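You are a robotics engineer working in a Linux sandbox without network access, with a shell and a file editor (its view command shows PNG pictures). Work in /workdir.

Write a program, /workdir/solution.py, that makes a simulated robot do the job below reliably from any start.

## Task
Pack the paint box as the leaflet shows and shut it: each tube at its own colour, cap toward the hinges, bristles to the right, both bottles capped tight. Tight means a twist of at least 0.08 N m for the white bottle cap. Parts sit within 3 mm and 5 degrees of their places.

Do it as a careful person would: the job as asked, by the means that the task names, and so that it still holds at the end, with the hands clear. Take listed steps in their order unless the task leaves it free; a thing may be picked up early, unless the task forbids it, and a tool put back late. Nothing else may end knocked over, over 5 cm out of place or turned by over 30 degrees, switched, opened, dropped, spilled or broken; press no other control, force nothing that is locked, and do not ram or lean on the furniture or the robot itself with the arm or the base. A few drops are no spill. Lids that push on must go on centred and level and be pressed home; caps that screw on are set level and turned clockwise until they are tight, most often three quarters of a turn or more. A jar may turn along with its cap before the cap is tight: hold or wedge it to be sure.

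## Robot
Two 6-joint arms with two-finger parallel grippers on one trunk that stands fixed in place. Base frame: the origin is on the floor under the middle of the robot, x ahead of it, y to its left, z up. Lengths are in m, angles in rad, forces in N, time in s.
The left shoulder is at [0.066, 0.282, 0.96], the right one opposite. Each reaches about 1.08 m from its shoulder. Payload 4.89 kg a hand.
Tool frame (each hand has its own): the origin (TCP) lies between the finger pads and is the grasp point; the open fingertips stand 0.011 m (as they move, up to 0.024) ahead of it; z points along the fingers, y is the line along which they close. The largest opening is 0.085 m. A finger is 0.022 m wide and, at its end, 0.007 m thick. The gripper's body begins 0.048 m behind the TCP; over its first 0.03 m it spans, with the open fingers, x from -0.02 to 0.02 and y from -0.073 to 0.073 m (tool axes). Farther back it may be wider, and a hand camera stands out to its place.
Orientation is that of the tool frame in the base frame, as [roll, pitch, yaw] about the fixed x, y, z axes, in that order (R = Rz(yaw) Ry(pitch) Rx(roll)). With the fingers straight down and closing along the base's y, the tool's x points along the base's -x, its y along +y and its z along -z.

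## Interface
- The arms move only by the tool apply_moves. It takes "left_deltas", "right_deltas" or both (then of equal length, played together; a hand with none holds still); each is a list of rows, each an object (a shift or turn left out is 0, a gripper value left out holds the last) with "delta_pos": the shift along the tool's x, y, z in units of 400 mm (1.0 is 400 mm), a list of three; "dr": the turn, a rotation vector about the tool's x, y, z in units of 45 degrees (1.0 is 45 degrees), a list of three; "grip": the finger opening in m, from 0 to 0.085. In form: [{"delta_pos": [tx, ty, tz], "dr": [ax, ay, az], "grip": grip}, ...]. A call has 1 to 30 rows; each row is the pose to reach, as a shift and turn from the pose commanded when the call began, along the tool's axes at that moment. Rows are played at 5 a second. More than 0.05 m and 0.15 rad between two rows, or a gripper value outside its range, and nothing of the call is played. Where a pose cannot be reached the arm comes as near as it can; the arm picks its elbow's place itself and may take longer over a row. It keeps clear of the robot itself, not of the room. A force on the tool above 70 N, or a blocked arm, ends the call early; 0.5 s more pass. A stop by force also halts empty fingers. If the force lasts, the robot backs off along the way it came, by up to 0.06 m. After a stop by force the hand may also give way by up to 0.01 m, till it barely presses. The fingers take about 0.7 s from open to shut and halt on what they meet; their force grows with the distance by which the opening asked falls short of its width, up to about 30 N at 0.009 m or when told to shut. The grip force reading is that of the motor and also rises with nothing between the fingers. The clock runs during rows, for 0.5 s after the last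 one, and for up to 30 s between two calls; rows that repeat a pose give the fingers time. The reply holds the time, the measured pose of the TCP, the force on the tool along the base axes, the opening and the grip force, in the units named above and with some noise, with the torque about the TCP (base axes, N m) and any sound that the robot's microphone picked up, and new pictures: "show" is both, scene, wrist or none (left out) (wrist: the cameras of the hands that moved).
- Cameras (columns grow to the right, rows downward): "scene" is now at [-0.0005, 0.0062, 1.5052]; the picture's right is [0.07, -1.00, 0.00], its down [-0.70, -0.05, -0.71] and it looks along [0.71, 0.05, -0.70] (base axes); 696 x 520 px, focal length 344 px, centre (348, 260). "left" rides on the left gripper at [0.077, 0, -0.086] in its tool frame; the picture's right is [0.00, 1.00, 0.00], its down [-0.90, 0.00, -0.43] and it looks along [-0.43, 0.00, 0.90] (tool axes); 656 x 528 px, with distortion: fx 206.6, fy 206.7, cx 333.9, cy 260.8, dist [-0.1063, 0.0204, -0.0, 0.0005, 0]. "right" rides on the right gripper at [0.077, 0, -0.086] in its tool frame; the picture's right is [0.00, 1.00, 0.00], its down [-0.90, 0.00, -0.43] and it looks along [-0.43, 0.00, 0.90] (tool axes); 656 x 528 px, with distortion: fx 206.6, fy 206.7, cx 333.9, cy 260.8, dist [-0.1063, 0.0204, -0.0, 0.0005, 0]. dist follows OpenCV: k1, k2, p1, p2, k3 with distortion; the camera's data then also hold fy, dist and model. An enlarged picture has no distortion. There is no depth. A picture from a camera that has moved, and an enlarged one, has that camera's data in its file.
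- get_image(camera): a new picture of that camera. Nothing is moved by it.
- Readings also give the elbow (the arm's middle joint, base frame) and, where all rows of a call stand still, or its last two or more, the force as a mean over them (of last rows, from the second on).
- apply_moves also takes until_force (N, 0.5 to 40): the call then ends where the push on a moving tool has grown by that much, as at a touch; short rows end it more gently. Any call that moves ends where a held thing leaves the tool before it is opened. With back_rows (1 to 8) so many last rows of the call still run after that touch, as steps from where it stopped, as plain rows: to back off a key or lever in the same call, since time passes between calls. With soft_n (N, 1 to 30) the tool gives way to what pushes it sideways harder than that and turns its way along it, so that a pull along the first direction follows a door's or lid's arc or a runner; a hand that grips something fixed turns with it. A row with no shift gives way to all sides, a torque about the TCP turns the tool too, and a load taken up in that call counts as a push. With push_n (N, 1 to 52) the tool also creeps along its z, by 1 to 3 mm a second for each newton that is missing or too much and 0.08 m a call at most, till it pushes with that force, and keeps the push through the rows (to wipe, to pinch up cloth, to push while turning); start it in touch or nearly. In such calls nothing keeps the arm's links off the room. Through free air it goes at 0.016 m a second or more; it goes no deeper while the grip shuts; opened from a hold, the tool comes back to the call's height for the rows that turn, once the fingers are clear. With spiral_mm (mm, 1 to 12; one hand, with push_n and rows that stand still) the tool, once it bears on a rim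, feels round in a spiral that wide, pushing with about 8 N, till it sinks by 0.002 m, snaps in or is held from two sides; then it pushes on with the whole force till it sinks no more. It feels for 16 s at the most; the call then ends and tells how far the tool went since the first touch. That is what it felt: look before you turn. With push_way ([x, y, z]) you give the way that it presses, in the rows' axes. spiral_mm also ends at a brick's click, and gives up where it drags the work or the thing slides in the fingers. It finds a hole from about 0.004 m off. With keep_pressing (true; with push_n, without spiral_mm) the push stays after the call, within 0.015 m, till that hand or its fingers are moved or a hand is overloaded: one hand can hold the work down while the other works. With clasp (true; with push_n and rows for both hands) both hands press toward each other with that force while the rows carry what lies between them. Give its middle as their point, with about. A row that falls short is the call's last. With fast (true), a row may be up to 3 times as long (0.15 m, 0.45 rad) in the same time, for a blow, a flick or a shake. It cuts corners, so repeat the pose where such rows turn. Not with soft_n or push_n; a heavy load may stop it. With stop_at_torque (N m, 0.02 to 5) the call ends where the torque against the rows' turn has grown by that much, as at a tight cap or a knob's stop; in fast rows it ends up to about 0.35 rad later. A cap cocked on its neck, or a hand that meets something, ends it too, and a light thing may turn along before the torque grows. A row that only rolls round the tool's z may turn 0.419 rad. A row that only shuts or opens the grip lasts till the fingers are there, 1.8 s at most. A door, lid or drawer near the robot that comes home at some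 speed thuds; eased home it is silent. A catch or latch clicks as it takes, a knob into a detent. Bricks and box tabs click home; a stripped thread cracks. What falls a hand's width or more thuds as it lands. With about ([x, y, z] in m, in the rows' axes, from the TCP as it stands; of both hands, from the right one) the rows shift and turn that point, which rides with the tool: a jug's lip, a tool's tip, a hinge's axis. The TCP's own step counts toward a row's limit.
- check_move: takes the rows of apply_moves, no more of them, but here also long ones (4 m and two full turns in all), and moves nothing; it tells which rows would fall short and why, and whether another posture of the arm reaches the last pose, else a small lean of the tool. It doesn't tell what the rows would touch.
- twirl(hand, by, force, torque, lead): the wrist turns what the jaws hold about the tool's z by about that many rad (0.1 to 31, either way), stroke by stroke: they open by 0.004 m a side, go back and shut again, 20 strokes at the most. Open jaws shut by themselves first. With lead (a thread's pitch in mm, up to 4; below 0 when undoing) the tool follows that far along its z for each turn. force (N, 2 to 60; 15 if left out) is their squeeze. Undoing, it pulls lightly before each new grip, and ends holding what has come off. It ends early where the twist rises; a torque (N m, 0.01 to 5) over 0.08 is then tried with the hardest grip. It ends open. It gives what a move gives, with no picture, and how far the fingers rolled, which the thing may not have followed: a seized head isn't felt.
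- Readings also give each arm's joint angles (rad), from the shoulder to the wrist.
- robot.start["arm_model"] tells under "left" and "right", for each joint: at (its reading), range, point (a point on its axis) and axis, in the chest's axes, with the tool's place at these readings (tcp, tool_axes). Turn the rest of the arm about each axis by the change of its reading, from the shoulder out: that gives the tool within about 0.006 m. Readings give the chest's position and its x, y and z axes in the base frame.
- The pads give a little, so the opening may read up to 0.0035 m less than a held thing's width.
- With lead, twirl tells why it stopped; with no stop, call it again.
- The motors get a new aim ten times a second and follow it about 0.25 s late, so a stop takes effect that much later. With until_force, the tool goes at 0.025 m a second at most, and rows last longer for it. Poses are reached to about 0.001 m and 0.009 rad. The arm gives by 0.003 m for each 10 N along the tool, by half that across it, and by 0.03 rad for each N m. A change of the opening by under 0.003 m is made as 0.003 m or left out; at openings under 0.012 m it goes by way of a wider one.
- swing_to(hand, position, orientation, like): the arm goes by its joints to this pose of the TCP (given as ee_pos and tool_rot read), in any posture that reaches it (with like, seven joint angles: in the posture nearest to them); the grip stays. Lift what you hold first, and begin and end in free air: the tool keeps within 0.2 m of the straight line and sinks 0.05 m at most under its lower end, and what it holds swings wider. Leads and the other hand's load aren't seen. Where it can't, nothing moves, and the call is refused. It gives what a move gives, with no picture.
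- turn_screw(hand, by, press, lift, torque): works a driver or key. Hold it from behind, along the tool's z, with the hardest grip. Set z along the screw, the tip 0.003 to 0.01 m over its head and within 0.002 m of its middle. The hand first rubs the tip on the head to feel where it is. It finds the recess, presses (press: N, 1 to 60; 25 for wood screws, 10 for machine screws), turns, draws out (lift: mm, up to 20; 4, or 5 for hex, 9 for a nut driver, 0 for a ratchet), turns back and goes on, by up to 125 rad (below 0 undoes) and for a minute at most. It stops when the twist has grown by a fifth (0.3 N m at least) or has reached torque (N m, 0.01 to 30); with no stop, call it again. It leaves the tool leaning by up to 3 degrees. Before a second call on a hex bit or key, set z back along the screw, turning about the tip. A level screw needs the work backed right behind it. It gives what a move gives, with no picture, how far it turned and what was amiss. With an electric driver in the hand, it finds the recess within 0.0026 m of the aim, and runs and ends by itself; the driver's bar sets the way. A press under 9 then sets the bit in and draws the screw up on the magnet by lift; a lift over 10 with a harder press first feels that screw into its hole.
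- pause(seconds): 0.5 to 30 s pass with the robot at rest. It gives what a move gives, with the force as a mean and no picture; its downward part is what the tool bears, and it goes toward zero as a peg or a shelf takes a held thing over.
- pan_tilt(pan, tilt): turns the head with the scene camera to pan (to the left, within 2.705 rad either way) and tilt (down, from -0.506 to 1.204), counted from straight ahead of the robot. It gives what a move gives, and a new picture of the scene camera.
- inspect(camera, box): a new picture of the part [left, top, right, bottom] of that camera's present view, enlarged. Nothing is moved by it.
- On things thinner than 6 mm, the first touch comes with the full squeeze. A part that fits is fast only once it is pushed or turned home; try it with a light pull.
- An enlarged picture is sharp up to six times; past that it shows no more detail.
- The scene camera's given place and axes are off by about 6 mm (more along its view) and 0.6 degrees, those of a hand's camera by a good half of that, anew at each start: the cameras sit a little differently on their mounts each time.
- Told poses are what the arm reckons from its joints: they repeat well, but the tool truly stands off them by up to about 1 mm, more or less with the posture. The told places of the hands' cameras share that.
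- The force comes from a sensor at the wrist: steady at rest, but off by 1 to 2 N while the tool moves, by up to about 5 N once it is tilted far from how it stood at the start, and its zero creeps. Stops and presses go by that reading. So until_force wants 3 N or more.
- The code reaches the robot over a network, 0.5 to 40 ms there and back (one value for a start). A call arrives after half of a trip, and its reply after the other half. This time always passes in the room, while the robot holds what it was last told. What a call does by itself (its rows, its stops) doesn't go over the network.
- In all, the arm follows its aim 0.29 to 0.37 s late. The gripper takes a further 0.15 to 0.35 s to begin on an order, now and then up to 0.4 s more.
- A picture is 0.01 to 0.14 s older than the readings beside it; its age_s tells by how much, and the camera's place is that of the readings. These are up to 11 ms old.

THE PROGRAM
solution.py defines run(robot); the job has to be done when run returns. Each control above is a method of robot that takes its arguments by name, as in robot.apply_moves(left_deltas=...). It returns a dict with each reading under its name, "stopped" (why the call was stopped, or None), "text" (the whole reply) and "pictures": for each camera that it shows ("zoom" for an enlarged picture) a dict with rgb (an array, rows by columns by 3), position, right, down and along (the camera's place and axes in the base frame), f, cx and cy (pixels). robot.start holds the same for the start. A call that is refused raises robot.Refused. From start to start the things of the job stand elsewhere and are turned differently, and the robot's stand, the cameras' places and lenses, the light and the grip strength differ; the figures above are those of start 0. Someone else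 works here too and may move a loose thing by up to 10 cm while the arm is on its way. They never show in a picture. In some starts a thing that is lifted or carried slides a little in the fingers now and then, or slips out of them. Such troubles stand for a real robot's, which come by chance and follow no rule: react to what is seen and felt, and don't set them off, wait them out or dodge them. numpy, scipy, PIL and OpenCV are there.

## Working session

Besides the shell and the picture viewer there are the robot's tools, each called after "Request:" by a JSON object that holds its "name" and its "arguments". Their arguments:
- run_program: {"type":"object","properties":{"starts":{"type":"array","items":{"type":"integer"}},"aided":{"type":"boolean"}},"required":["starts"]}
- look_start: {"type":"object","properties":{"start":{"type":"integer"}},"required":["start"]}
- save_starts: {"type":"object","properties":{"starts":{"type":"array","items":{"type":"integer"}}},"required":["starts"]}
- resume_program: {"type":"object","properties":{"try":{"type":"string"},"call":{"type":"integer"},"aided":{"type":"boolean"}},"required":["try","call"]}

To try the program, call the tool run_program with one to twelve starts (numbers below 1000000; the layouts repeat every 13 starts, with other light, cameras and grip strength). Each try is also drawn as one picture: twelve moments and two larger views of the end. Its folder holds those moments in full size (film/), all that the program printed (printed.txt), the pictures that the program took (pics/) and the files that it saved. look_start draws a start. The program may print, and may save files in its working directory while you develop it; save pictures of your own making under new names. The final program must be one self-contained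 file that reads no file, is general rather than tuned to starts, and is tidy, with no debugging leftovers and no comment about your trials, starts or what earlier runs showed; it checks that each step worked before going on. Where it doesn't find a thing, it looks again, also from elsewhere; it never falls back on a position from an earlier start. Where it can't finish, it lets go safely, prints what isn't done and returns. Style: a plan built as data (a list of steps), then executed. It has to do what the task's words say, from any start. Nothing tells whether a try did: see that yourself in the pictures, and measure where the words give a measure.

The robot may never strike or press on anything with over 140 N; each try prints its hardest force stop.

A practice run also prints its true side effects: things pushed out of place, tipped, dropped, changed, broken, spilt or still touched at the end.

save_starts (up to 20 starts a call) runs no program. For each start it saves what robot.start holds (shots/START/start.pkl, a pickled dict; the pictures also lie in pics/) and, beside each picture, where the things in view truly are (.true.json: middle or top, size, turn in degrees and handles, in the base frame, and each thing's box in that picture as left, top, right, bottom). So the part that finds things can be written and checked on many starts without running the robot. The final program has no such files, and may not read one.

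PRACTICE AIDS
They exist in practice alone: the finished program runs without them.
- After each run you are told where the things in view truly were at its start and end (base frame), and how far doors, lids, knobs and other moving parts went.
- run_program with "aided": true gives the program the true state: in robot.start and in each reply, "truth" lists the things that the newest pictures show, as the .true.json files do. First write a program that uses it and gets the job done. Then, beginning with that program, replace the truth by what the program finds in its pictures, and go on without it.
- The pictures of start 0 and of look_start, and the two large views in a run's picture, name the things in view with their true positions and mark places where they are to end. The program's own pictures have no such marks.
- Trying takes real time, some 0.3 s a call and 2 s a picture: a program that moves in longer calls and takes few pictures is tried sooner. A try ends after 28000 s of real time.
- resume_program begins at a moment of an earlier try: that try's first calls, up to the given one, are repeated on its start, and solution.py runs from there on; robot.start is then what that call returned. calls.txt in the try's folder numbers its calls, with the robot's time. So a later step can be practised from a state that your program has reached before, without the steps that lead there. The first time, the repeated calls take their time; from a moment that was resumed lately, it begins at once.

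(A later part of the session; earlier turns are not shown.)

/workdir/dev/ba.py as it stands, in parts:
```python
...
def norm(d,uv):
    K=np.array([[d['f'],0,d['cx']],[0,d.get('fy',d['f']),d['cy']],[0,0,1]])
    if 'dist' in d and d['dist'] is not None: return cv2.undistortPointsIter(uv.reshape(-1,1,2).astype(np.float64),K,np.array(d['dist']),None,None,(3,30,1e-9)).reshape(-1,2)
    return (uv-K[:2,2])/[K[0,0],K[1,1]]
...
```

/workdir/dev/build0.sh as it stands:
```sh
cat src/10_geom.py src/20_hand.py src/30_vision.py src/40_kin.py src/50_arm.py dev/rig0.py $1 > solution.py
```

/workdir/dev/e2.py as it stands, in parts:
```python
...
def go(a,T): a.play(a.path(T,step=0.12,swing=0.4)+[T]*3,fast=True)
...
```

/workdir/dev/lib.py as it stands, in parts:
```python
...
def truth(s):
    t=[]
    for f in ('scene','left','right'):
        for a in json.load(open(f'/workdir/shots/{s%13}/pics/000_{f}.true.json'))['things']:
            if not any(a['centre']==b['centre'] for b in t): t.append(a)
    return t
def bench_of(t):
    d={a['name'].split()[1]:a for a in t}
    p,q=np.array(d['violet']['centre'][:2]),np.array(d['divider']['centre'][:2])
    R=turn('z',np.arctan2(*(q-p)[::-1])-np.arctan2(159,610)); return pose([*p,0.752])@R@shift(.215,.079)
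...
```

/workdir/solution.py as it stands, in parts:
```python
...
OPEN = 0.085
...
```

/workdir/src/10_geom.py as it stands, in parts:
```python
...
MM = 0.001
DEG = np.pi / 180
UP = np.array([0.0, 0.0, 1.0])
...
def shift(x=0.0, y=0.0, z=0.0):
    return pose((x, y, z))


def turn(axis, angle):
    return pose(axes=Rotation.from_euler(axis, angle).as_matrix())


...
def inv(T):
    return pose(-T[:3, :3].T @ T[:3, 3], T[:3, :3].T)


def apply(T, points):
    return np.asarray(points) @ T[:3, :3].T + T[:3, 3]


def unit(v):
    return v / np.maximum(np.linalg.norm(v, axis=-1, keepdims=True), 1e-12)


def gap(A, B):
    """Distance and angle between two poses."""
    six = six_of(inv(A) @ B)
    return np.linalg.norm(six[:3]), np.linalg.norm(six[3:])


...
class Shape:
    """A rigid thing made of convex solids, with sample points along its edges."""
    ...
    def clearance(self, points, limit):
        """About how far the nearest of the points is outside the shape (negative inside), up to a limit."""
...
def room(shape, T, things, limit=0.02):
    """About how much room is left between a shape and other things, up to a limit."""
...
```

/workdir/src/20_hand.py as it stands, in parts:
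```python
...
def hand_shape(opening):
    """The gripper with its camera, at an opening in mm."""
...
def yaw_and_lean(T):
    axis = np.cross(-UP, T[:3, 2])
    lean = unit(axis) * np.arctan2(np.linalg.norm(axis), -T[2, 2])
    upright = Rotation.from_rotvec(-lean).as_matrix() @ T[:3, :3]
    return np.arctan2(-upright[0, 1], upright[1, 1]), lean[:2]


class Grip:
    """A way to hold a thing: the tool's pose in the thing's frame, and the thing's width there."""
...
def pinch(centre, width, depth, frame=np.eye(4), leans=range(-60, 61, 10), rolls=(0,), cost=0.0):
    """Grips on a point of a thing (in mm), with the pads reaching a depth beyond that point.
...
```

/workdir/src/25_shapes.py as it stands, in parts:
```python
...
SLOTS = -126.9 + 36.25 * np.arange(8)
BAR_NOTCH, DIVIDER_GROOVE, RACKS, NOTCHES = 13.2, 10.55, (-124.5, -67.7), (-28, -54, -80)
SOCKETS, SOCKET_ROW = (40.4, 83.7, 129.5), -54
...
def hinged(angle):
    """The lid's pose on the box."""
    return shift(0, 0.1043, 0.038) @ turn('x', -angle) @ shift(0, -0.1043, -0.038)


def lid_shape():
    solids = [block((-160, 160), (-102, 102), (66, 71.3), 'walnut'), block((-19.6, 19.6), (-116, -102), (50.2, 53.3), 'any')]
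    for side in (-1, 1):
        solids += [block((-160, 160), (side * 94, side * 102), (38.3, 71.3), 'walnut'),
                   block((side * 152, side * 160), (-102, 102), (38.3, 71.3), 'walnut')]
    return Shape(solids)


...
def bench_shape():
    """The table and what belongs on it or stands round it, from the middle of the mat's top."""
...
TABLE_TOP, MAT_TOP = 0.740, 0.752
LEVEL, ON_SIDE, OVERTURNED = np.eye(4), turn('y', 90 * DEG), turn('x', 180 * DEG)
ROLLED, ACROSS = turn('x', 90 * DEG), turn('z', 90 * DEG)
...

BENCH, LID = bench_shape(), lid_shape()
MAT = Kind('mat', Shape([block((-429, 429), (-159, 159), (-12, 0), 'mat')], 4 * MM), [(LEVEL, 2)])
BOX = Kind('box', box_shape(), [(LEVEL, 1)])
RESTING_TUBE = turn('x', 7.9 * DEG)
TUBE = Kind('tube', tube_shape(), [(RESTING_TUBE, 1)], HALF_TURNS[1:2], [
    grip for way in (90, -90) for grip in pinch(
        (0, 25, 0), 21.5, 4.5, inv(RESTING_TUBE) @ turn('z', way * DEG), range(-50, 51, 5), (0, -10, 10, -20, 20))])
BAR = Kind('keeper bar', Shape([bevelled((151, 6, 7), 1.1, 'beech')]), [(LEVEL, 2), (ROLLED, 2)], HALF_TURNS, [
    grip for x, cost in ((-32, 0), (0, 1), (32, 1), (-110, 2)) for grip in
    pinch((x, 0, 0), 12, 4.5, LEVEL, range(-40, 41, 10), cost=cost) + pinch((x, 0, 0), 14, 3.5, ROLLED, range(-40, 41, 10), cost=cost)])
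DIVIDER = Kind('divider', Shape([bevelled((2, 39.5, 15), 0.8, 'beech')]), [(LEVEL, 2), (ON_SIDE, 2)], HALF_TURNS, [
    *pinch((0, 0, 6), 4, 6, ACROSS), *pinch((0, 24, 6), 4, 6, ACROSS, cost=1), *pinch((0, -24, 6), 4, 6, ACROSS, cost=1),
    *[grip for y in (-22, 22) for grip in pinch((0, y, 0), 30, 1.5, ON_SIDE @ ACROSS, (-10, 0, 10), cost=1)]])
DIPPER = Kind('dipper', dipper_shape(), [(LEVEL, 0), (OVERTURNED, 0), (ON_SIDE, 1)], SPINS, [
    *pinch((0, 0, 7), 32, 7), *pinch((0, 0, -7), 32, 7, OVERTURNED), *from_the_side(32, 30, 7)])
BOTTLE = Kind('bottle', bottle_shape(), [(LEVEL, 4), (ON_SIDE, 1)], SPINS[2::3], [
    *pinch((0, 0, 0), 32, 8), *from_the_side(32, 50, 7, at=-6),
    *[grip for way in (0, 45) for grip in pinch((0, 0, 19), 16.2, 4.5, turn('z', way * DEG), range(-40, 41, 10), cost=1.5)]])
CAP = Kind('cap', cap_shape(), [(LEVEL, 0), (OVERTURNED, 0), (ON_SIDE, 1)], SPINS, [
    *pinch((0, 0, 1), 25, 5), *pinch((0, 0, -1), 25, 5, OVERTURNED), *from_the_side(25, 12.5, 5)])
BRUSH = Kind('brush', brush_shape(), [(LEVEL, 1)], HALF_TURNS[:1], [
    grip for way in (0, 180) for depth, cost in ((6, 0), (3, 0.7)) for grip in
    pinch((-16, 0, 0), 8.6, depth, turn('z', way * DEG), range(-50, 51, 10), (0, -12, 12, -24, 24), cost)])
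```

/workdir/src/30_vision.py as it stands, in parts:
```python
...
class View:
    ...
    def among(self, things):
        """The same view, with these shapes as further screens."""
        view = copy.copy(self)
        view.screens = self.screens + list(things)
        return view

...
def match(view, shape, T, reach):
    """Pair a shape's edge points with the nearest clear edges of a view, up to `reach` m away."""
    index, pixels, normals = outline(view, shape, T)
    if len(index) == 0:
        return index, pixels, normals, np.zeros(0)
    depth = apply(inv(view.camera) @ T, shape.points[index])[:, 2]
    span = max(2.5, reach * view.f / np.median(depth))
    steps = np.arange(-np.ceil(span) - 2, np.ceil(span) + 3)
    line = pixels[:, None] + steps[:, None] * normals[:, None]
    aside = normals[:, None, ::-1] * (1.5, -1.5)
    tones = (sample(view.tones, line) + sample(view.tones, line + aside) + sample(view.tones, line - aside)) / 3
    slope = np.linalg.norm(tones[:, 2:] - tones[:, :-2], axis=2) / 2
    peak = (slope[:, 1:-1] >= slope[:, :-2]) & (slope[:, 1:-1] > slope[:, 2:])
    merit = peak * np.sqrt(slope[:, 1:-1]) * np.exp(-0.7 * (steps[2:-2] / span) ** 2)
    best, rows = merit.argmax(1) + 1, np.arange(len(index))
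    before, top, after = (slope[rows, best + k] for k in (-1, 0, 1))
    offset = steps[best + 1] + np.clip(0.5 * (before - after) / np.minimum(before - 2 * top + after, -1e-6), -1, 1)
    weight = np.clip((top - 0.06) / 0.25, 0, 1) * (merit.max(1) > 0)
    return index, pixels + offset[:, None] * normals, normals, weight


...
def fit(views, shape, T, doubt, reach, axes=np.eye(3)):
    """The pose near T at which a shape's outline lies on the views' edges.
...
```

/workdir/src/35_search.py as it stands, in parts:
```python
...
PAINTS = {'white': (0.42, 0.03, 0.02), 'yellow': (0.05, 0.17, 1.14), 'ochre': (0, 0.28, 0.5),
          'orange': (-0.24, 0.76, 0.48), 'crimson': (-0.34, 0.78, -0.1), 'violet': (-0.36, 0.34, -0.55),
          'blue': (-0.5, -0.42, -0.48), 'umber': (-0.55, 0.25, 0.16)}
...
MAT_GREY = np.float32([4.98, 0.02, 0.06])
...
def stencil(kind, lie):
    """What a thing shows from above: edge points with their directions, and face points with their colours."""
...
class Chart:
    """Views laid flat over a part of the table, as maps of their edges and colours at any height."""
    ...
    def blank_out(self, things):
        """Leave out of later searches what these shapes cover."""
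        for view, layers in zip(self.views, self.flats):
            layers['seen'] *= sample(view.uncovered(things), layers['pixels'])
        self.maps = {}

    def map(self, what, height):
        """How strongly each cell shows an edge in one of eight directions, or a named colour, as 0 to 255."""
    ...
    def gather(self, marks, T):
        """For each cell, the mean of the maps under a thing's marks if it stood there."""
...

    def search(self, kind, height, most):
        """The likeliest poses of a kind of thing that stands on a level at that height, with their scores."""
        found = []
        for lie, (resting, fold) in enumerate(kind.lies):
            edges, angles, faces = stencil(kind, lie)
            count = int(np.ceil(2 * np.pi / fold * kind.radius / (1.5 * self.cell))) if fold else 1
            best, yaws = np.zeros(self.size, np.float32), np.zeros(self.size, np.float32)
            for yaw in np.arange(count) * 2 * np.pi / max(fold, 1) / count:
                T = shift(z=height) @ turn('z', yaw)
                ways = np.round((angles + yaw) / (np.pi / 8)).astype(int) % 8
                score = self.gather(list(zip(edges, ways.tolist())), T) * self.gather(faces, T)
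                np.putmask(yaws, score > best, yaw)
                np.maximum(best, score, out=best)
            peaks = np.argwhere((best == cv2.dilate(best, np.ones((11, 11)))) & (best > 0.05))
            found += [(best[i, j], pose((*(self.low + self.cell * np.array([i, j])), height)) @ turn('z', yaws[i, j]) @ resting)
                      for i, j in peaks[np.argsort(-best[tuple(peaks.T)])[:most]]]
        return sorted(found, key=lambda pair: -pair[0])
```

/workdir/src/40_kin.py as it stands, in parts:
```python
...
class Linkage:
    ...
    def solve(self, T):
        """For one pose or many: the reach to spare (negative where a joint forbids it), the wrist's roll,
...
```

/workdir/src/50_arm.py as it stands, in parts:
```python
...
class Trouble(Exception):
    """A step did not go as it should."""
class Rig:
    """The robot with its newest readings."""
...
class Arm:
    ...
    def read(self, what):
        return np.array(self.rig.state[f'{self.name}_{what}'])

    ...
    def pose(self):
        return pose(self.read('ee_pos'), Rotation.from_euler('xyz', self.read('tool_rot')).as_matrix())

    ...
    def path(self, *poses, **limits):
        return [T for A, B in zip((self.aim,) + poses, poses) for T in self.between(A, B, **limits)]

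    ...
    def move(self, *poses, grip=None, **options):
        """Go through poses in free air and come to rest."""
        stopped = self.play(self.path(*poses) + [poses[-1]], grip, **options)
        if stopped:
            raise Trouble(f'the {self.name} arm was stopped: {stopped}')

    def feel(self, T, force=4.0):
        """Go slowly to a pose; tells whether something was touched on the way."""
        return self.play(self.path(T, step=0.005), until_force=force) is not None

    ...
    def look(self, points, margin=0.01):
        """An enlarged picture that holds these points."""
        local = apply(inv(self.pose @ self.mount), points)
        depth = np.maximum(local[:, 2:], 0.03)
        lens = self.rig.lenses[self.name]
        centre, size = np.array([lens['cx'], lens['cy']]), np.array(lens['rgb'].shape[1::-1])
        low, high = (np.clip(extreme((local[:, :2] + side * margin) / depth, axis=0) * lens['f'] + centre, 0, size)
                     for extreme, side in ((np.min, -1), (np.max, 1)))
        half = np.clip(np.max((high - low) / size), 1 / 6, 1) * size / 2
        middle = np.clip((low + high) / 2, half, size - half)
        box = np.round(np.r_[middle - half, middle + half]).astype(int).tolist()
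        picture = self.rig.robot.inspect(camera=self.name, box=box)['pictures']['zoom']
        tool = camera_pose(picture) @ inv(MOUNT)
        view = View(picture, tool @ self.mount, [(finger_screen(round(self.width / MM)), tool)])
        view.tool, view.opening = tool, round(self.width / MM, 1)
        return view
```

```bash
cd /workdir; python - <<'EOF'
s=open('src/50_arm.py').read()
a=s.index('        local = apply(inv(self.pose @ self.mount), points)'); b=s.index('        half = np.clip(np.max')
s=s[:a]+'''        local = apply(inv(self.pose @ self.mount), points)
        flat = np.vstack([(local[:, :2] + side * margin) / np.maximum(local[:, 2:], 0.03) for side in (-1, 1)])
        lens, square = self.rig.lenses[self.name], np.sum(flat ** 2, axis=1, keepdims=True)
        size = np.array(lens['rgb'].shape[1::-1])
        pixels = flat * (1 + lens['dist'][0] * square + lens['dist'][1] * square ** 2) * lens['f'] + (lens['cx'], lens['cy'])
        low, high = np.clip([pixels.min(0), pixels.max(0)], 0, size)
'''+s[b:]
s=s.replace('''    def feel(self''','''    def steer(self, T):
        """Go to a pose close by and correct for the joints' friction."""
        self.move(T)
        for _ in range(3):
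            off, askew = gap(self.pose, T)
            if off < 0.2 * MM and askew < 0.12 * DEG:
                break
            self.move(self.aim @ inv(self.pose) @ T)

    def feel(self''')
open('src/50_arm.py','w').write(s)
s=open('src/35_search.py').read()
a=s.index('    def search(self')
s=s[:a]+'''    def search(self, kind, height, most, allowed=None):
        """The likeliest poses of a kind of thing that stands on a level at that height, with their scores.

        allowed tells for an array of places whether the thing's middle may be there.
        """
        found, places = [], self.low + self.cell * np.mgrid[:self.size[0], :self.size[1]].transpose(1, 2, 0)
        for lie, (resting, fold) in enumerate(kind.lies):
            edges, angles, faces = stencil(kind, lie)
            count = int(np.ceil(2 * np.pi / fold * kind.radius / (1.5 * self.cell))) if fold else 1
            best, yaws = np.zeros(self.size, np.float32), np.zeros(self.size, np.float32)
            for yaw in np.arange(count) * 2 * np.pi / max(fold, 1) / count:
                T = shift(z=height) @ turn('z', yaw)
                ways = np.round((angles + yaw) / (np.pi / 8)).astype(int) % 8
                score = self.gather(list(zip(edges, ways.tolist())), T) * self.gather(faces, T)
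                np.putmask(yaws, score > best, yaw)
                np.maximum(best, score, out=best)
            if allowed:
                best *= allowed(places)
            peaks = np.argwhere((best == cv2.dilate(best, np.ones((15, 15)))) & (best > 0.03))
            found += [(best[i, j], pose((*places[i, j], height)) @ turn('z', yaws[i, j]) @ resting)
                      for i, j in peaks[np.argsort(-best[tuple(peaks.T)])[:most]]]
        return sorted(found, key=lambda pair: -pair[0])


def name_paints(seen):
    """Which paint each of these tints is, no paint twice."""
    distances = np.linalg.norm((np.array(seen)[:, None] - list(PAINTS.values())) * (0.4, 1, 1), axis=2)
    return [list(PAINTS)[index] for index in linear_sum_assignment(distances ** 2)[1]]
'''
open('src/35_search.py','w').write(s)
s=open('src/30_vision.py').read()
s=s.replace("weight = np.clip((top - 0.06) / 0.25, 0, 1) * (merit.max(1) > 0)","weight = top ** 2 / (top ** 2 + 0.25 ** 2) * (merit.max(1) > 0)")
open('src/30_vision.py','w').write(s)
EOF
cat > src/55_scene.py <<'EOF'


# ---------------------------------------------------------------------------------- what is where

LID_OPEN = 95 * DEG
RESTING = [3 * MM, 3 * MM, 1.5 * MM, 2 * DEG, 2 * DEG, 5 * DEG]
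ANYHOW = [6 * MM, 6 * MM, 6 * MM, 15 * DEG, 15 * DEG, 10 * DEG]
FLAT = [3 * MM, 3 * MM, 1 * MM, 0.15 * DEG, 0.15 * DEG, 1 * DEG]


class Part:
    def __init__(self, kind, paint='paint'):
        self.kind, self.shape, self.paint, self.pose = kind, kind.shape, paint, None
        self.name = kind.name if paint == 'paint' else f'{paint} {kind.name}'


class Scene:
    """The poses of the bench, the box and the parts, as last seen."""

    def __init__(self):
        self.bench = self.box = None
        self.lid, self.grey = LID_OPEN, MAT_GREY
        self.tubes = {paint: Part(TUBE, paint) for paint in PAINTS}
        self.bottles, self.caps, self.brushes = ([Part(kind) for _ in range(count)]
                                                 for kind, count in ((BOTTLE, 2), (CAP, 2), (BRUSH, 3)))
        self.bar, self.divider, self.dipper = Part(BAR), Part(DIVIDER), Part(DIPPER)
        self.parts = [*self.tubes.values(), *self.bottles, *self.brushes, *self.caps, self.bar, self.divider, self.dipper]

    def case(self):
        return [(BOX.shape, self.box), (LID, self.box @ hinged(self.lid))]

    def loose(self, *but):
        return [(part.shape, part.pose) for part in self.parts if part.pose is not None and part not in but]

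    def things(self, *but):
        return [(BENCH, self.bench)] + self.case() + self.loose(*but)

    def within(self, frame, places, half, middle=(0, 0)):
        """Which places lie over a rectangle of a frame."""
        return np.all(np.abs((places[..., :2] - frame[:2, 3]) @ frame[:2, :2] - middle) < half, axis=-1)

    def in_box(self, T):
        return self.within(self.box, T[:3, 3], (0.16, 0.102))

    def move_box(self, box):
        """The box is now here, and so is what lies in it."""
        for part in self.parts:
            if part.pose is not None and self.in_box(part.pose) and part.pose[2, 3] < box[2, 3] + 0.07:
                part.pose = box @ inv(self.box) @ part.pose
        self.box = box

    def squared(self, kind, T):
        """A round thing's pose, spun about its axis so that its y lies level or along the bench."""
        if not kind.round:
            return T
        y = np.cross(UP, T[:3, 2]) if np.hypot(*T[:2, 2]) > 0.1 else np.cross(T[:3, 2], self.bench[:3, 0])
        return pose(T[:3, 3], np.stack([np.cross(unit(y), T[:3, 2]), unit(y), T[:3, 2]], axis=1))

    def grade(self, views, part, T):
        return grade(views, part.shape, T, self.grey, part.paint)

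    def chart(self, views, middle, half, *but):
        """A map of a piece of the table, without what is known to be there already."""
        chart = Chart(views, np.subtract(middle, half), np.add(middle, half), 2 * MM, self.grey)
        chart.blank_out(self.case() + self.loose(*but) + [(BACKDROP, self.bench)])
        return chart

    def candidates(self, chart, part, count=1):
        """Where things like this part seem to lie on the table, with their grades, the best first."""
        def on_mat(places):
            return self.within(self.bench, places, (0.445, 0.175))

        def on_table(places):
            return self.within(self.bench, places, (0.59, 0.35), (0, 0.095)) & ~self.within(self.bench, places, (0.42, 0.15))

        levels = [(MAT_TOP, on_mat), (TABLE_TOP, on_table)] + [(MAT_TOP + 0.012, on_mat)] * (part.kind is BRUSH)
        found = [pair for height, allowed in levels for pair in chart.search(part.kind, height, count + 8, allowed)]
        return self.borne_out(chart.views, part, sorted(found, key=lambda pair: -pair[0])[:2 * count + 10], RESTING)

    def borne_out(self, views, part, found, doubt):
        others = self.case() + self.loose(part)
        views, graded, kept = [view.among(others) for view in views], [], []
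        for score, T in found:
            T = fit(views, part.shape, T, doubt, 3 * MM)
            graded.append((self.grade(views, part, T), score, self.squared(part.kind, T)))
        for mark, _, T in sorted(graded, key=lambda entry: -entry[0] * entry[1] ** 0.3):
            if room(part.shape, T, [(part.shape, U) for _, U in kept], 1 * MM) > -1 * MM:
                kept.append((mark, T))
        return kept
EOF
python - <<'EOF'
s=open('/workdir/src/25_shapes.py').read()
s=s.replace("BENCH, LID = bench_shape(), lid_shape()","BENCH, LID = bench_shape(), lid_shape()\nBACKDROP = Shape(BENCH.solids[3:5], spacing=1)")
open('/workdir/src/25_shapes.py','w').write(s)
EOF
cat > src/60_plan.py <<'EOF'


# ---------------------------------------------------------------------------------- choosing grips and ways

HOVER = 0.045
REGRASP = 6.0


class Station:
    """A pose at which a part is taken up, put down, or passed from hand to hand in the air."""

    def __init__(self, T, cost=0.0, final=False, airborne=False, most_lean=62 * DEG):
        self.pose, self.cost, self.final, self.airborne, self.most_lean = T, cost, final, airborne, most_lean


class Hold:
    """An arm that has a part by a grip at a station, with the opening at which its fingers come and go."""

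    def __init__(self, arm, grip, station, tool, opening, cost):
        self.arm, self.grip, self.station, self.tool, self.opening, self.cost = arm, grip, station, tool, opening, cost
        self.part_pose = tool @ inv(grip.pose)


def links_room(arm, tool, things):
    """The room round the forearm and wrist."""
    joints = arm.linkage.solve(tool)[2]
    line = np.vstack([np.linspace(a, b, count) for a, b, count in zip(joints, joints[1:], (14, 5, 4, 2))])
    return min(shape.clearance(apply(inv(T), line), 0.08) for shape, T in things[:3]) - 0.05


def hand_room(tool, opening, things, limit=0.02):
    return room(hand_shape(round(opening / MM * 2) / 2), tool, things, limit)


class Route:
    """The search for the cheapest chain of holds that brings a part to one of its goals."""

    def __init__(self, scene, arms, part, goals, slack=0.0):
        self.scene, self.arms, self.part, self.goals, self.slack = scene, arms, part, goals, slack
        self.things, self.grips = scene.things(part), list(part.kind.grips)
        self.holder = next((arm for arm in arms if arm.held is part), None)
        if self.holder:
            self.grips.append(Grip(inv(self.holder.in_hand), self.holder.held_width, 0.0))
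        self.rough, self.hold = functools.lru_cache(None)(self.rough), functools.lru_cache(None)(self.hold)

    def rough(self, station):
        """All tool poses for a station, by twin and grip, and what they cost each arm by reach and lean alone."""
        tools = station.pose @ np.array(self.part.kind.twins)[:, None] @ np.array([grip.pose for grip in self.grips])
        lean = np.arccos(np.clip(-tools[..., 2, 2], -1, 1))
        cost = (lean / (40 * DEG)) ** 2 + 0.3 * (1 + tools[..., 0, 0]) + [grip.cost for grip in self.grips]
        spare = np.array([np.min([arm.spare(T) for T in (tools, tools @ shift(z=-HOVER), shift(z=HOVER) @ tools)], axis=0)
                          for arm in self.arms])
        cost = cost + np.maximum(0, 1.2 - spare / 0.04) ** 2
        return tools, np.where((spare > 0.008) & (lean < station.most_lean), cost, np.inf)

    def hold(self, station, arm, grip, taking):
        """The best hold at a station that keeps clear of everything, or None."""
        tools, costs = self.rough(station)
        width = self.grips[grip].width
        for twin in np.argsort(costs[arm, :, grip])[:np.isfinite(costs[arm, :, grip]).sum()]:
            tool = tools[twin, grip]
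            if links_room(self.arms[arm], tool, self.things) < 0.004 - self.slack:
                continue
            for play, cost in ((12 * MM, 0.0), (7 * MM, 0.4), (4 * MM, 1.0)) if taking else ((6 * MM, 0.0), (2.5 * MM, 0.2)):
                opening = min(width + play, OPEN)
                left = hand_room(tool, opening, self.things, 3 * MM) + self.slack
                if left > 0.3 * MM and hand_room(tool @ shift(z=-HOVER), opening, self.things, 3 * MM) > 1 * MM:
                    cost += costs[arm, twin, grip] + max(0, 1 - left / (2.5 * MM))
                    return Hold(self.arms[arm], self.grips[grip], station, tool, opening, cost)
        return None

    def free_spots(self, avoid=()):
        """Level places with room round them, for each way that the part can lie and face."""
        kind, bench = self.part.kind, self.scene.bench
        spots = [(x, y, 0 if abs(y) < 0.16 else TABLE_TOP - MAT_TOP) for x in np.arange(-0.36, 0.4, 0.06)
                 for y in (-0.215, -0.125, -0.06, 0.02)]
        others = self.things[1:] + [(FIXTURES, bench)] + list(avoid)
        middle = (self.part.pose[:3, 3] + self.goals[0].pose[:3, 3]) / 2 if self.goals else self.part.pose[:3, 3]
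        wish = np.r_[0.68, middle[1]]
        spots.sort(key=lambda spot: np.linalg.norm(apply(bench, spot)[:2] - wish) + 0.03 * (spot[2] < 0))
        for resting, fold in kind.lies:
            rolls = 2.0 * (kind.round and fold == 1)
            for yaw in np.arange(0, 360 / fold, 45) if fold else [0]:
                poses = (bench @ shift(*spot) @ turn('z', yaw * DEG) @ resting for spot in spots)
                free = (T for T in poses if self.level_under(T) and room(kind.shape, T, others, 0.024) > 0.022)
                yield from (Station(T, REGRASP + rolls + 0.1 * rank) for rank, T in enumerate(itertools.islice(free, 0, 5, 2)))

    def level_under(self, T):
        corners, scene = apply(T, self.part.shape.corners), self.scene
        if corners[:, 2].min() > MAT_TOP - 4 * MM:
            return scene.within(scene.bench, corners, (0.42, 0.152)).all()
        return apply(inv(scene.bench), corners)[:, 1].max() < -0.17 and scene.within(scene.bench, corners, (0.58, 0.25)).all()

    def passing_places(self):
        between = self.scene.bench @ shift(0, -0.19, 0.21)
        for (resting, _), yaw, tilt in itertools.product(self.part.kind.lies, range(0, 360, 90), (-45, 45)):
            T = between @ turn('y', tilt * DEG) @ turn('z', yaw * DEG) @ pose(axes=resting[:3, :3])
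            yield Station(T, 1.5 * REGRASP, airborne=True)

    def apart(self, giving, taking):
        return giving.arm is not taking.arm and hand_room(
            giving.tool, giving.opening, [(hand_shape(round(taking.opening / MM)), taking.tool)]) > 0.012

    def search(self, stations):
        """A* over holds. Clearances are worked out only for the links that come to the front of the queue."""
        to_goal = np.min([self.rough(goal)[1].min(1) + goal.cost for goal in self.goals], axis=0)
        rest = np.minimum(to_goal, REGRASP + 1)
        queue, order, done = [], itertools.count(), set()

        def offer(spent, guess, chain, link):
            heapq.heappush(queue, (spent + guess, next(order), spent, chain, link))

        def take(spent, chain, station):
            costs = self.rough(station)[1].min(1)[:, :len(self.part.kind.grips)]
            for arm, grip in np.argwhere(np.isfinite(costs)).tolist():
                offer(spent, costs[arm, grip] + rest[arm, grip], chain, (station, arm, grip, True))

        def bring(spent, chain, arm, grip):
            for station in stations:
                cost = self.rough(station)[1][arm, :, grip].min() + station.cost
                if np.isfinite(cost):
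                    offer(spent, cost + (not station.final), chain, (station, arm, grip, False))

        if self.holder:
            bring(0.0, [], self.arms.index(self.holder), len(self.grips) - 1)
        else:
            take(0.0, [], Station(self.part.pose))
        while queue:
            _, _, spent, chain, link = heapq.heappop(queue)
            station, arm, grip, taking = link
            key = (arm, grip) if taking else (station, arm, grip) if station.airborne else station
            hold = None if key in done else self.hold(*link)
            if hold is None or taking and station.airborne and not self.apart(chain[-1], hold):
                continue
            if not chain or chain[-1] is not hold:
                spent += hold.cost + station.cost * (not taking)
                if taking and station.airborne:
                    spent += 0.0
                offer(spent, rest[arm, grip] if taking else not station.final, chain + [hold], link)
            elif station.final:
                return chain
            else:
                done.add(key)
                bring(spent, chain, arm, grip) if taking else take(spent, chain, station)
        return None

    def holds(self):
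        """The chain of holds, straight to a goal if that can be done, else by way of other stations."""
        return self.search(self.goals) or self.search([*self.goals, *self.free_spots(), *self.passing_places()])


def clear_way(arm, goal, things, opening):
    """Poses that lead the hand and its load round everything to a goal."""
    def left(T):
        load = room(arm.held.shape, T @ arm.in_hand, things) if arm.held else 1.0
        return min(load, hand_room(T, opening, things), links_room(arm, T, things) + 0.008)

    def stood_off(T, height, back):
        toward = unit(arm.linkage.base[:2] - T[:2, 3])
        return shift(*toward * back, max(0.0, height - T[2, 3])) @ T

    start = arm.aim
    wanted = min(0.012, left(start) - 1 * MM, left(goal) - 1 * MM)
    top = max(start[2, 3], goal[2, 3])
    ways = [[]] + [[stood_off(start, height, a), stood_off(goal, height, b)] for height in (top, 0.87, 0.93, 1.0, 1.07)
                   if height >= top for a, b in itertools.product((0.0, 0.08, 0.2), repeat=2)]
    ways.sort(key=lambda way: np.linalg.norm(np.diff([T[:3, 3] for T in (start, *way, goal)], axis=0), axis=1).sum())
    for way in ways:
        poses = arm.path(*way, goal, step=0.02, swing=0.15)
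        if arm.spare(np.array(poses)).min() > min(0.004, arm.spare(start) - 1 * MM) and all(left(T) > wanted for T in poses):
            return [*way, goal]
    raise Trouble(f'no clear way for the {arm.name} arm')
EOF
python - <<'EOF'
s=open('/workdir/src/60_plan.py').read()
s=s.replace('''                if taking and station.airborne:
                    spent += 0.0
''','')
s=s.replace('''            if hold is None or taking and station.airborne and not self.apart(chain[-1], hold):
                continue
            if not chain or chain[-1] is not hold:
                spent += hold.cost + station.cost * (not taking)
''','''            if hold is None:
                continue
            if not chain or chain[-1] is not hold:
                if taking and station.airborne and not self.apart(chain[-1], hold):
                    continue
                spent += hold.cost + station.cost * (not taking)
''')
open('/workdir/src/60_plan.py','w').write(s)
s=open('/workdir/src/25_shapes.py').read()
s=s.replace("BACKDROP = Shape(BENCH.solids[3:5], spacing=1)","BACKDROP, FIXTURES = Shape(BENCH.solids[3:5], spacing=1), Shape(BENCH.solids[5:])")
s=s.replace('''    grip for x, cost in ((-32, 0), (0, 1), (32, 1), (-110, 2)) for grip in
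    pinch((x, 0, 0), 12, 4.5, LEVEL, range(-40, 41, 10), cost=cost) + pinch((x, 0, 0), 14, 3.5, ROLLED, range(-40, 41, 10), cost=cost)])''','''    grip for x, cost in ((-32, 0), (32, 1), (-80, 2), (80, 2)) for frame, width in ((LEVEL, 12), (ROLLED, 14))
    for depth in (4.5, 3, 1.5) for grip in pinch((x, 0, 0), width, depth, frame, range(-30, 31, 10), cost=cost + 1.5 - depth / 3)])''')
open('/workdir/src/25_shapes.py','w').write(s)
EOF
cat > dev/t14.py <<'EOF'
exec(open('dev/lib.py').read())
class Fake:
    def __init__(s,st): s.start=pickle.load(open(f'shots/{st}/start.pkl','rb'))
def scene_of(s):
    t=truth(s); S=Scene(); S.bench=bench_of(t)@shift(y=-.0045); S.box=pose([*t[0]['centre'][:2],.752])@turn('z',t[0]['yaw']*DEG)
    if abs(t[0]['yaw']+90)>20: S.box=S.bench@shift(y=-.01)
    bo=iter(S.bottles)
    for a in t[1:]:
        n=a['name'].split(); T=pose(a['centre'])@turn('z',a['yaw']*DEG)@turn('x',a['tilt']*DEG)
        if n[-1]=='tube': S.tubes[n[1]].pose=T
        elif n[-1]=='bottle': next(bo).pose=T
        elif n[-1]!='brush': p=getattr(S,n[-1]); p.pose=S.squared(p.kind,T)
    for p,y in zip(S.brushes,(-.0455,-.0855,-.1255)): p.pose=S.bench@shift(.305,y,.0165)
    if abs(t[0]['yaw']+90)>20: S.bar.pose=S.bench@shift(0,-.215,-.005)
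    return S
def tell(h):
    y,l=yaw_and_lean(h.tool); return '%s%s(%.2f,%.2f) y%.0f l%.0f/%.0f o%.0f c%.1f'%(h.arm.name[0],'^'*h.station.airborne,*h.tool[:2,3],y/DEG,*(l/DEG),(h.opening-h.grip.width)/MM,h.cost+h.station.cost*h.station.final)
if __name__=='__main__':
  for s in map(int,sys.argv[1:]):
    R=Rig(Fake(s)); S=scene_of(s); print('--',s)
    jobs=[(p,shift(x*MM,.046,.0123)@RESTING_TUBE,[(dx,dz) for dx in (0,1,-1) for dz in (2.6,3.5,5)]) for p,x in zip(S.tubes.values(),SLOTS)]
    jobs+=[(S.bar,shift(0,.0132,.0293),[(0,0)]),(S.divider,shift(.01055,-.054,.021),[(0,0)]),(S.dipper,shift(.0404,-.054,.021),[(0,0)])]
    jobs+=[(p,shift(x*MM,-.054,.031),[(0,0)]) for p,x in zip(S.bottles,SOCKETS[1:])]+[(p,shift(-.072,y*MM,.0303),[(0,0),(0,3)]) for p,y in zip(S.brushes,NOTCHES)]
    for p,seat,opts in jobs:
        t0=time.time(); H=Route(S,R.arms,p,[Station(S.box@shift(dx*MM,0,dz*MM)@seat,abs(dx)+dz*.4,True) for dx,dz in opts]).holds(); p.pose=S.box@seat
        if s==2 or not H or len(H)>2 or time.time()-t0>3: print(p.name,'%.1fs'%(time.time()-t0),*[tell(h) for h in H or []],sep=' | ')
EOF
python dev/t14.py 2 1 3 7 8 10
```

```text
-- 2
white tube | 0.5s | l(0.91,0.35) y5 l0/-5 o12 c0.0 | l(0.89,0.14) y-0 l0/-5 o2 c3.0
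yellow tube | 0.1s | l(0.77,0.29) y5 l1/-10 o12 c0.1 | l(0.89,0.10) y-0 l0/-10 o6 c1.8
ochre tube | 0.1s | l(0.91,0.23) y-0 l0/-10 o12 c0.1 | l(0.89,0.06) y-0 l0/-10 o6 c1.8
orange tube | 0.1s | l(0.77,0.41) y-5 l-1/-10 o12 c0.1 | l(0.89,0.03) y-0 l0/-10 o6 c1.9
crimson tube | 0.1s | l(0.91,0.28) y-5 l-1/-15 o12 c0.2 | l(0.89,-0.01) y-0 l0/-15 o6 c1.8
violet tube | 0.1s | l(0.77,0.22) y-5 l-2/-20 o12 c0.3 | l(0.89,-0.04) y-0 l0/-20 o6 c2.0
blue tube | 0.1s | l(0.77,0.35) y-0 l0/-25 o12 c0.4 | l(0.89,-0.08) y-0 l0/-25 o6 c2.2
umber tube | 0.2s | l(0.90,0.41) y-0 l0/-30 o12 c0.6 | l(0.89,-0.12) y-0 l0/-30 o2 c3.9
keeper bar | 0.1s | l(0.68,0.04) y-90 l0/-0 o12 c0.6 | l(0.84,0.04) y-90 l0/-0 o6 c0.9
divider | 0.1s | r(0.91,-0.39) y-0 l0/-0 o12 c0.0 | r(0.77,-0.00) y-0 l0/-0 o6 c0.0
dipper | 0.2s | r(0.82,-0.41) y-0 l0/-0 o12 c0.0 | r(0.77,-0.03) y-60 l0/-0 o6 c0.1
bottle | 0.1s | r(0.91,-0.19) y24 l4/-9 o12 c0.7 | r(0.77,-0.07) y-90 l-10/-0 o6 c0.4
bottle | 0.0s | r(1.00,-0.31) y5 l2/-20 o12 c0.3 | r(0.77,-0.12) y-90 l-20/-0 o6 c0.6
brush | 0.2s | r(0.77,-0.28) y-90 l0/-12 o12 c0.7 | r(0.79,0.10) y-90 l0/-12 o6 c0.7
brush | 0.0s | r(0.74,-0.28) y-90 l0/-0 o12 c0.3 | r(0.77,0.10) y-90 l0/-0 o6 c0.9
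brush | 1.6s | r(0.70,-0.28) y83 l31/22 o12 c1.7 | r(0.75,0.09) y83 l31/22 o3 c3.9
-- 1
umber tube | 0.5s
-- 3
-- 7
keeper bar | 3.4s | l(0.64,0.22) y-87 l20/1 o12 c1.2 | l^(0.67,0.06) y171 l43/-22 o6 c2.0 | r^(0.60,0.09) y8 l-43/-22 o12 c1.5 | r(0.85,0.04) y89 l20/-0 o6 c1.1
-- 8
bottle | 0.4s
-- 10
```

```bash
cd /workdir && ls -la src dev && wc -l src/*.py
```

```text
dev:
total 116
drwxr-xr-x 2 agent agent 4096 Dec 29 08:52 .
drwxr-xr-x 9 agent agent 4096 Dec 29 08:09 ..
-rw-r--r-- 1 agent agent 2512 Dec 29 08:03 ba.py
-rw-r--r-- 1 agent agent  108 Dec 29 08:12 build0.sh
-rw-r--r-- 1 agent agent 2956 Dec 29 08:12 e1.py
-rw-r--r-- 1 agent agent  848 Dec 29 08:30 e2.py
-rw-r--r-- 1 agent agent 1607 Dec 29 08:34 lib.py
-rw-r--r-- 1 agent agent 1219 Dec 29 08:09 m0.py
-rw-r--r-- 1 agent agent 3372 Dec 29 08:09 meas.py
-rw-r--r-- 1 agent agent  716 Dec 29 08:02 mont.py
-rw-r--r-- 1 agent agent 2201 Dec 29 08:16 pfit.py
-rw-r--r-- 1 agent agent  489 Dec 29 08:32 pk2png.py
-rw-r--r-- 1 agent agent 1103 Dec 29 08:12 rig0.py
-rw-r--r-- 1 agent agent  478 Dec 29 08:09 t1.py
-rw-r--r-- 1 agent agent 1952 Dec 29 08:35 t10.py
-rw-r--r-- 1 agent agent 1935 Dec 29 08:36 t11.py
-rw-r--r-- 1 agent agent 1598 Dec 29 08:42 t12.py
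-rw-r--r-- 1 agent agent  436 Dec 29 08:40 t13.py
-rw-r--r-- 1 agent agent 1905 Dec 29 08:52 t14.py
-rw-r--r-- 1 agent agent  744 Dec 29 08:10 t2.py
-rw-r--r-- 1 agent agent  454 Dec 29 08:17 t3.py
-rw-r--r-- 1 agent agent 2485 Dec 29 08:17 t4.py
-rw-r--r-- 1 agent agent  763 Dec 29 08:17 t5.py
-rw-r--r-- 1 agent agent  894 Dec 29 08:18 t6.py
-rw-r--r-- 1 agent agent 1451 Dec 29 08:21 t7.py
-rw-r--r-- 1 agent agent 1754 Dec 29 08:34 t8.py
-rw-r--r-- 1 agent agent  726 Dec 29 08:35 t9.py
-rw-r--r-- 1 agent agent 3078 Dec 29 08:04 tri.py
-rw-r--r-- 1 agent agent 2986 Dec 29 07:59 xlib.py

src:
total 92
drwxr-xr-x 2 agent agent  4096 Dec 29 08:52 .
drwxr-xr-x 9 agent agent  4096 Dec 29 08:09 ..
-rw-r--r-- 1 agent agent  6332 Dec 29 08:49 10_geom.py
-rw-r--r-- 1 agent agent  4182 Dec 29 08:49 20_hand.py
-rw-r--r-- 1 agent agent  8652 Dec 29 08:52 25_shapes.py
-rw-r--r-- 1 agent agent 10696 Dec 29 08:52 30_vision.py
-rw-r--r-- 1 agent agent  9222 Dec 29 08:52 35_search.py
-rw-r--r-- 1 agent agent  2216 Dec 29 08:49 40_kin.py
-rw-r--r-- 1 agent agent  5210 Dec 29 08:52 50_arm.py
-rw-r--r-- 1 agent agent  4330 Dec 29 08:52 55_scene.py
-rw-r--r-- 1 agent agent  9374 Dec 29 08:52 60_plan.py
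  156 src/10_geom.py
   85 src/20_hand.py
  155 src/25_shapes.py
  204 src/30_vision.py
  158 src/35_search.py
   39 src/40_kin.py
  116 src/50_arm.py
   89 src/55_scene.py
  172 src/60_plan.py
 1174 total
```

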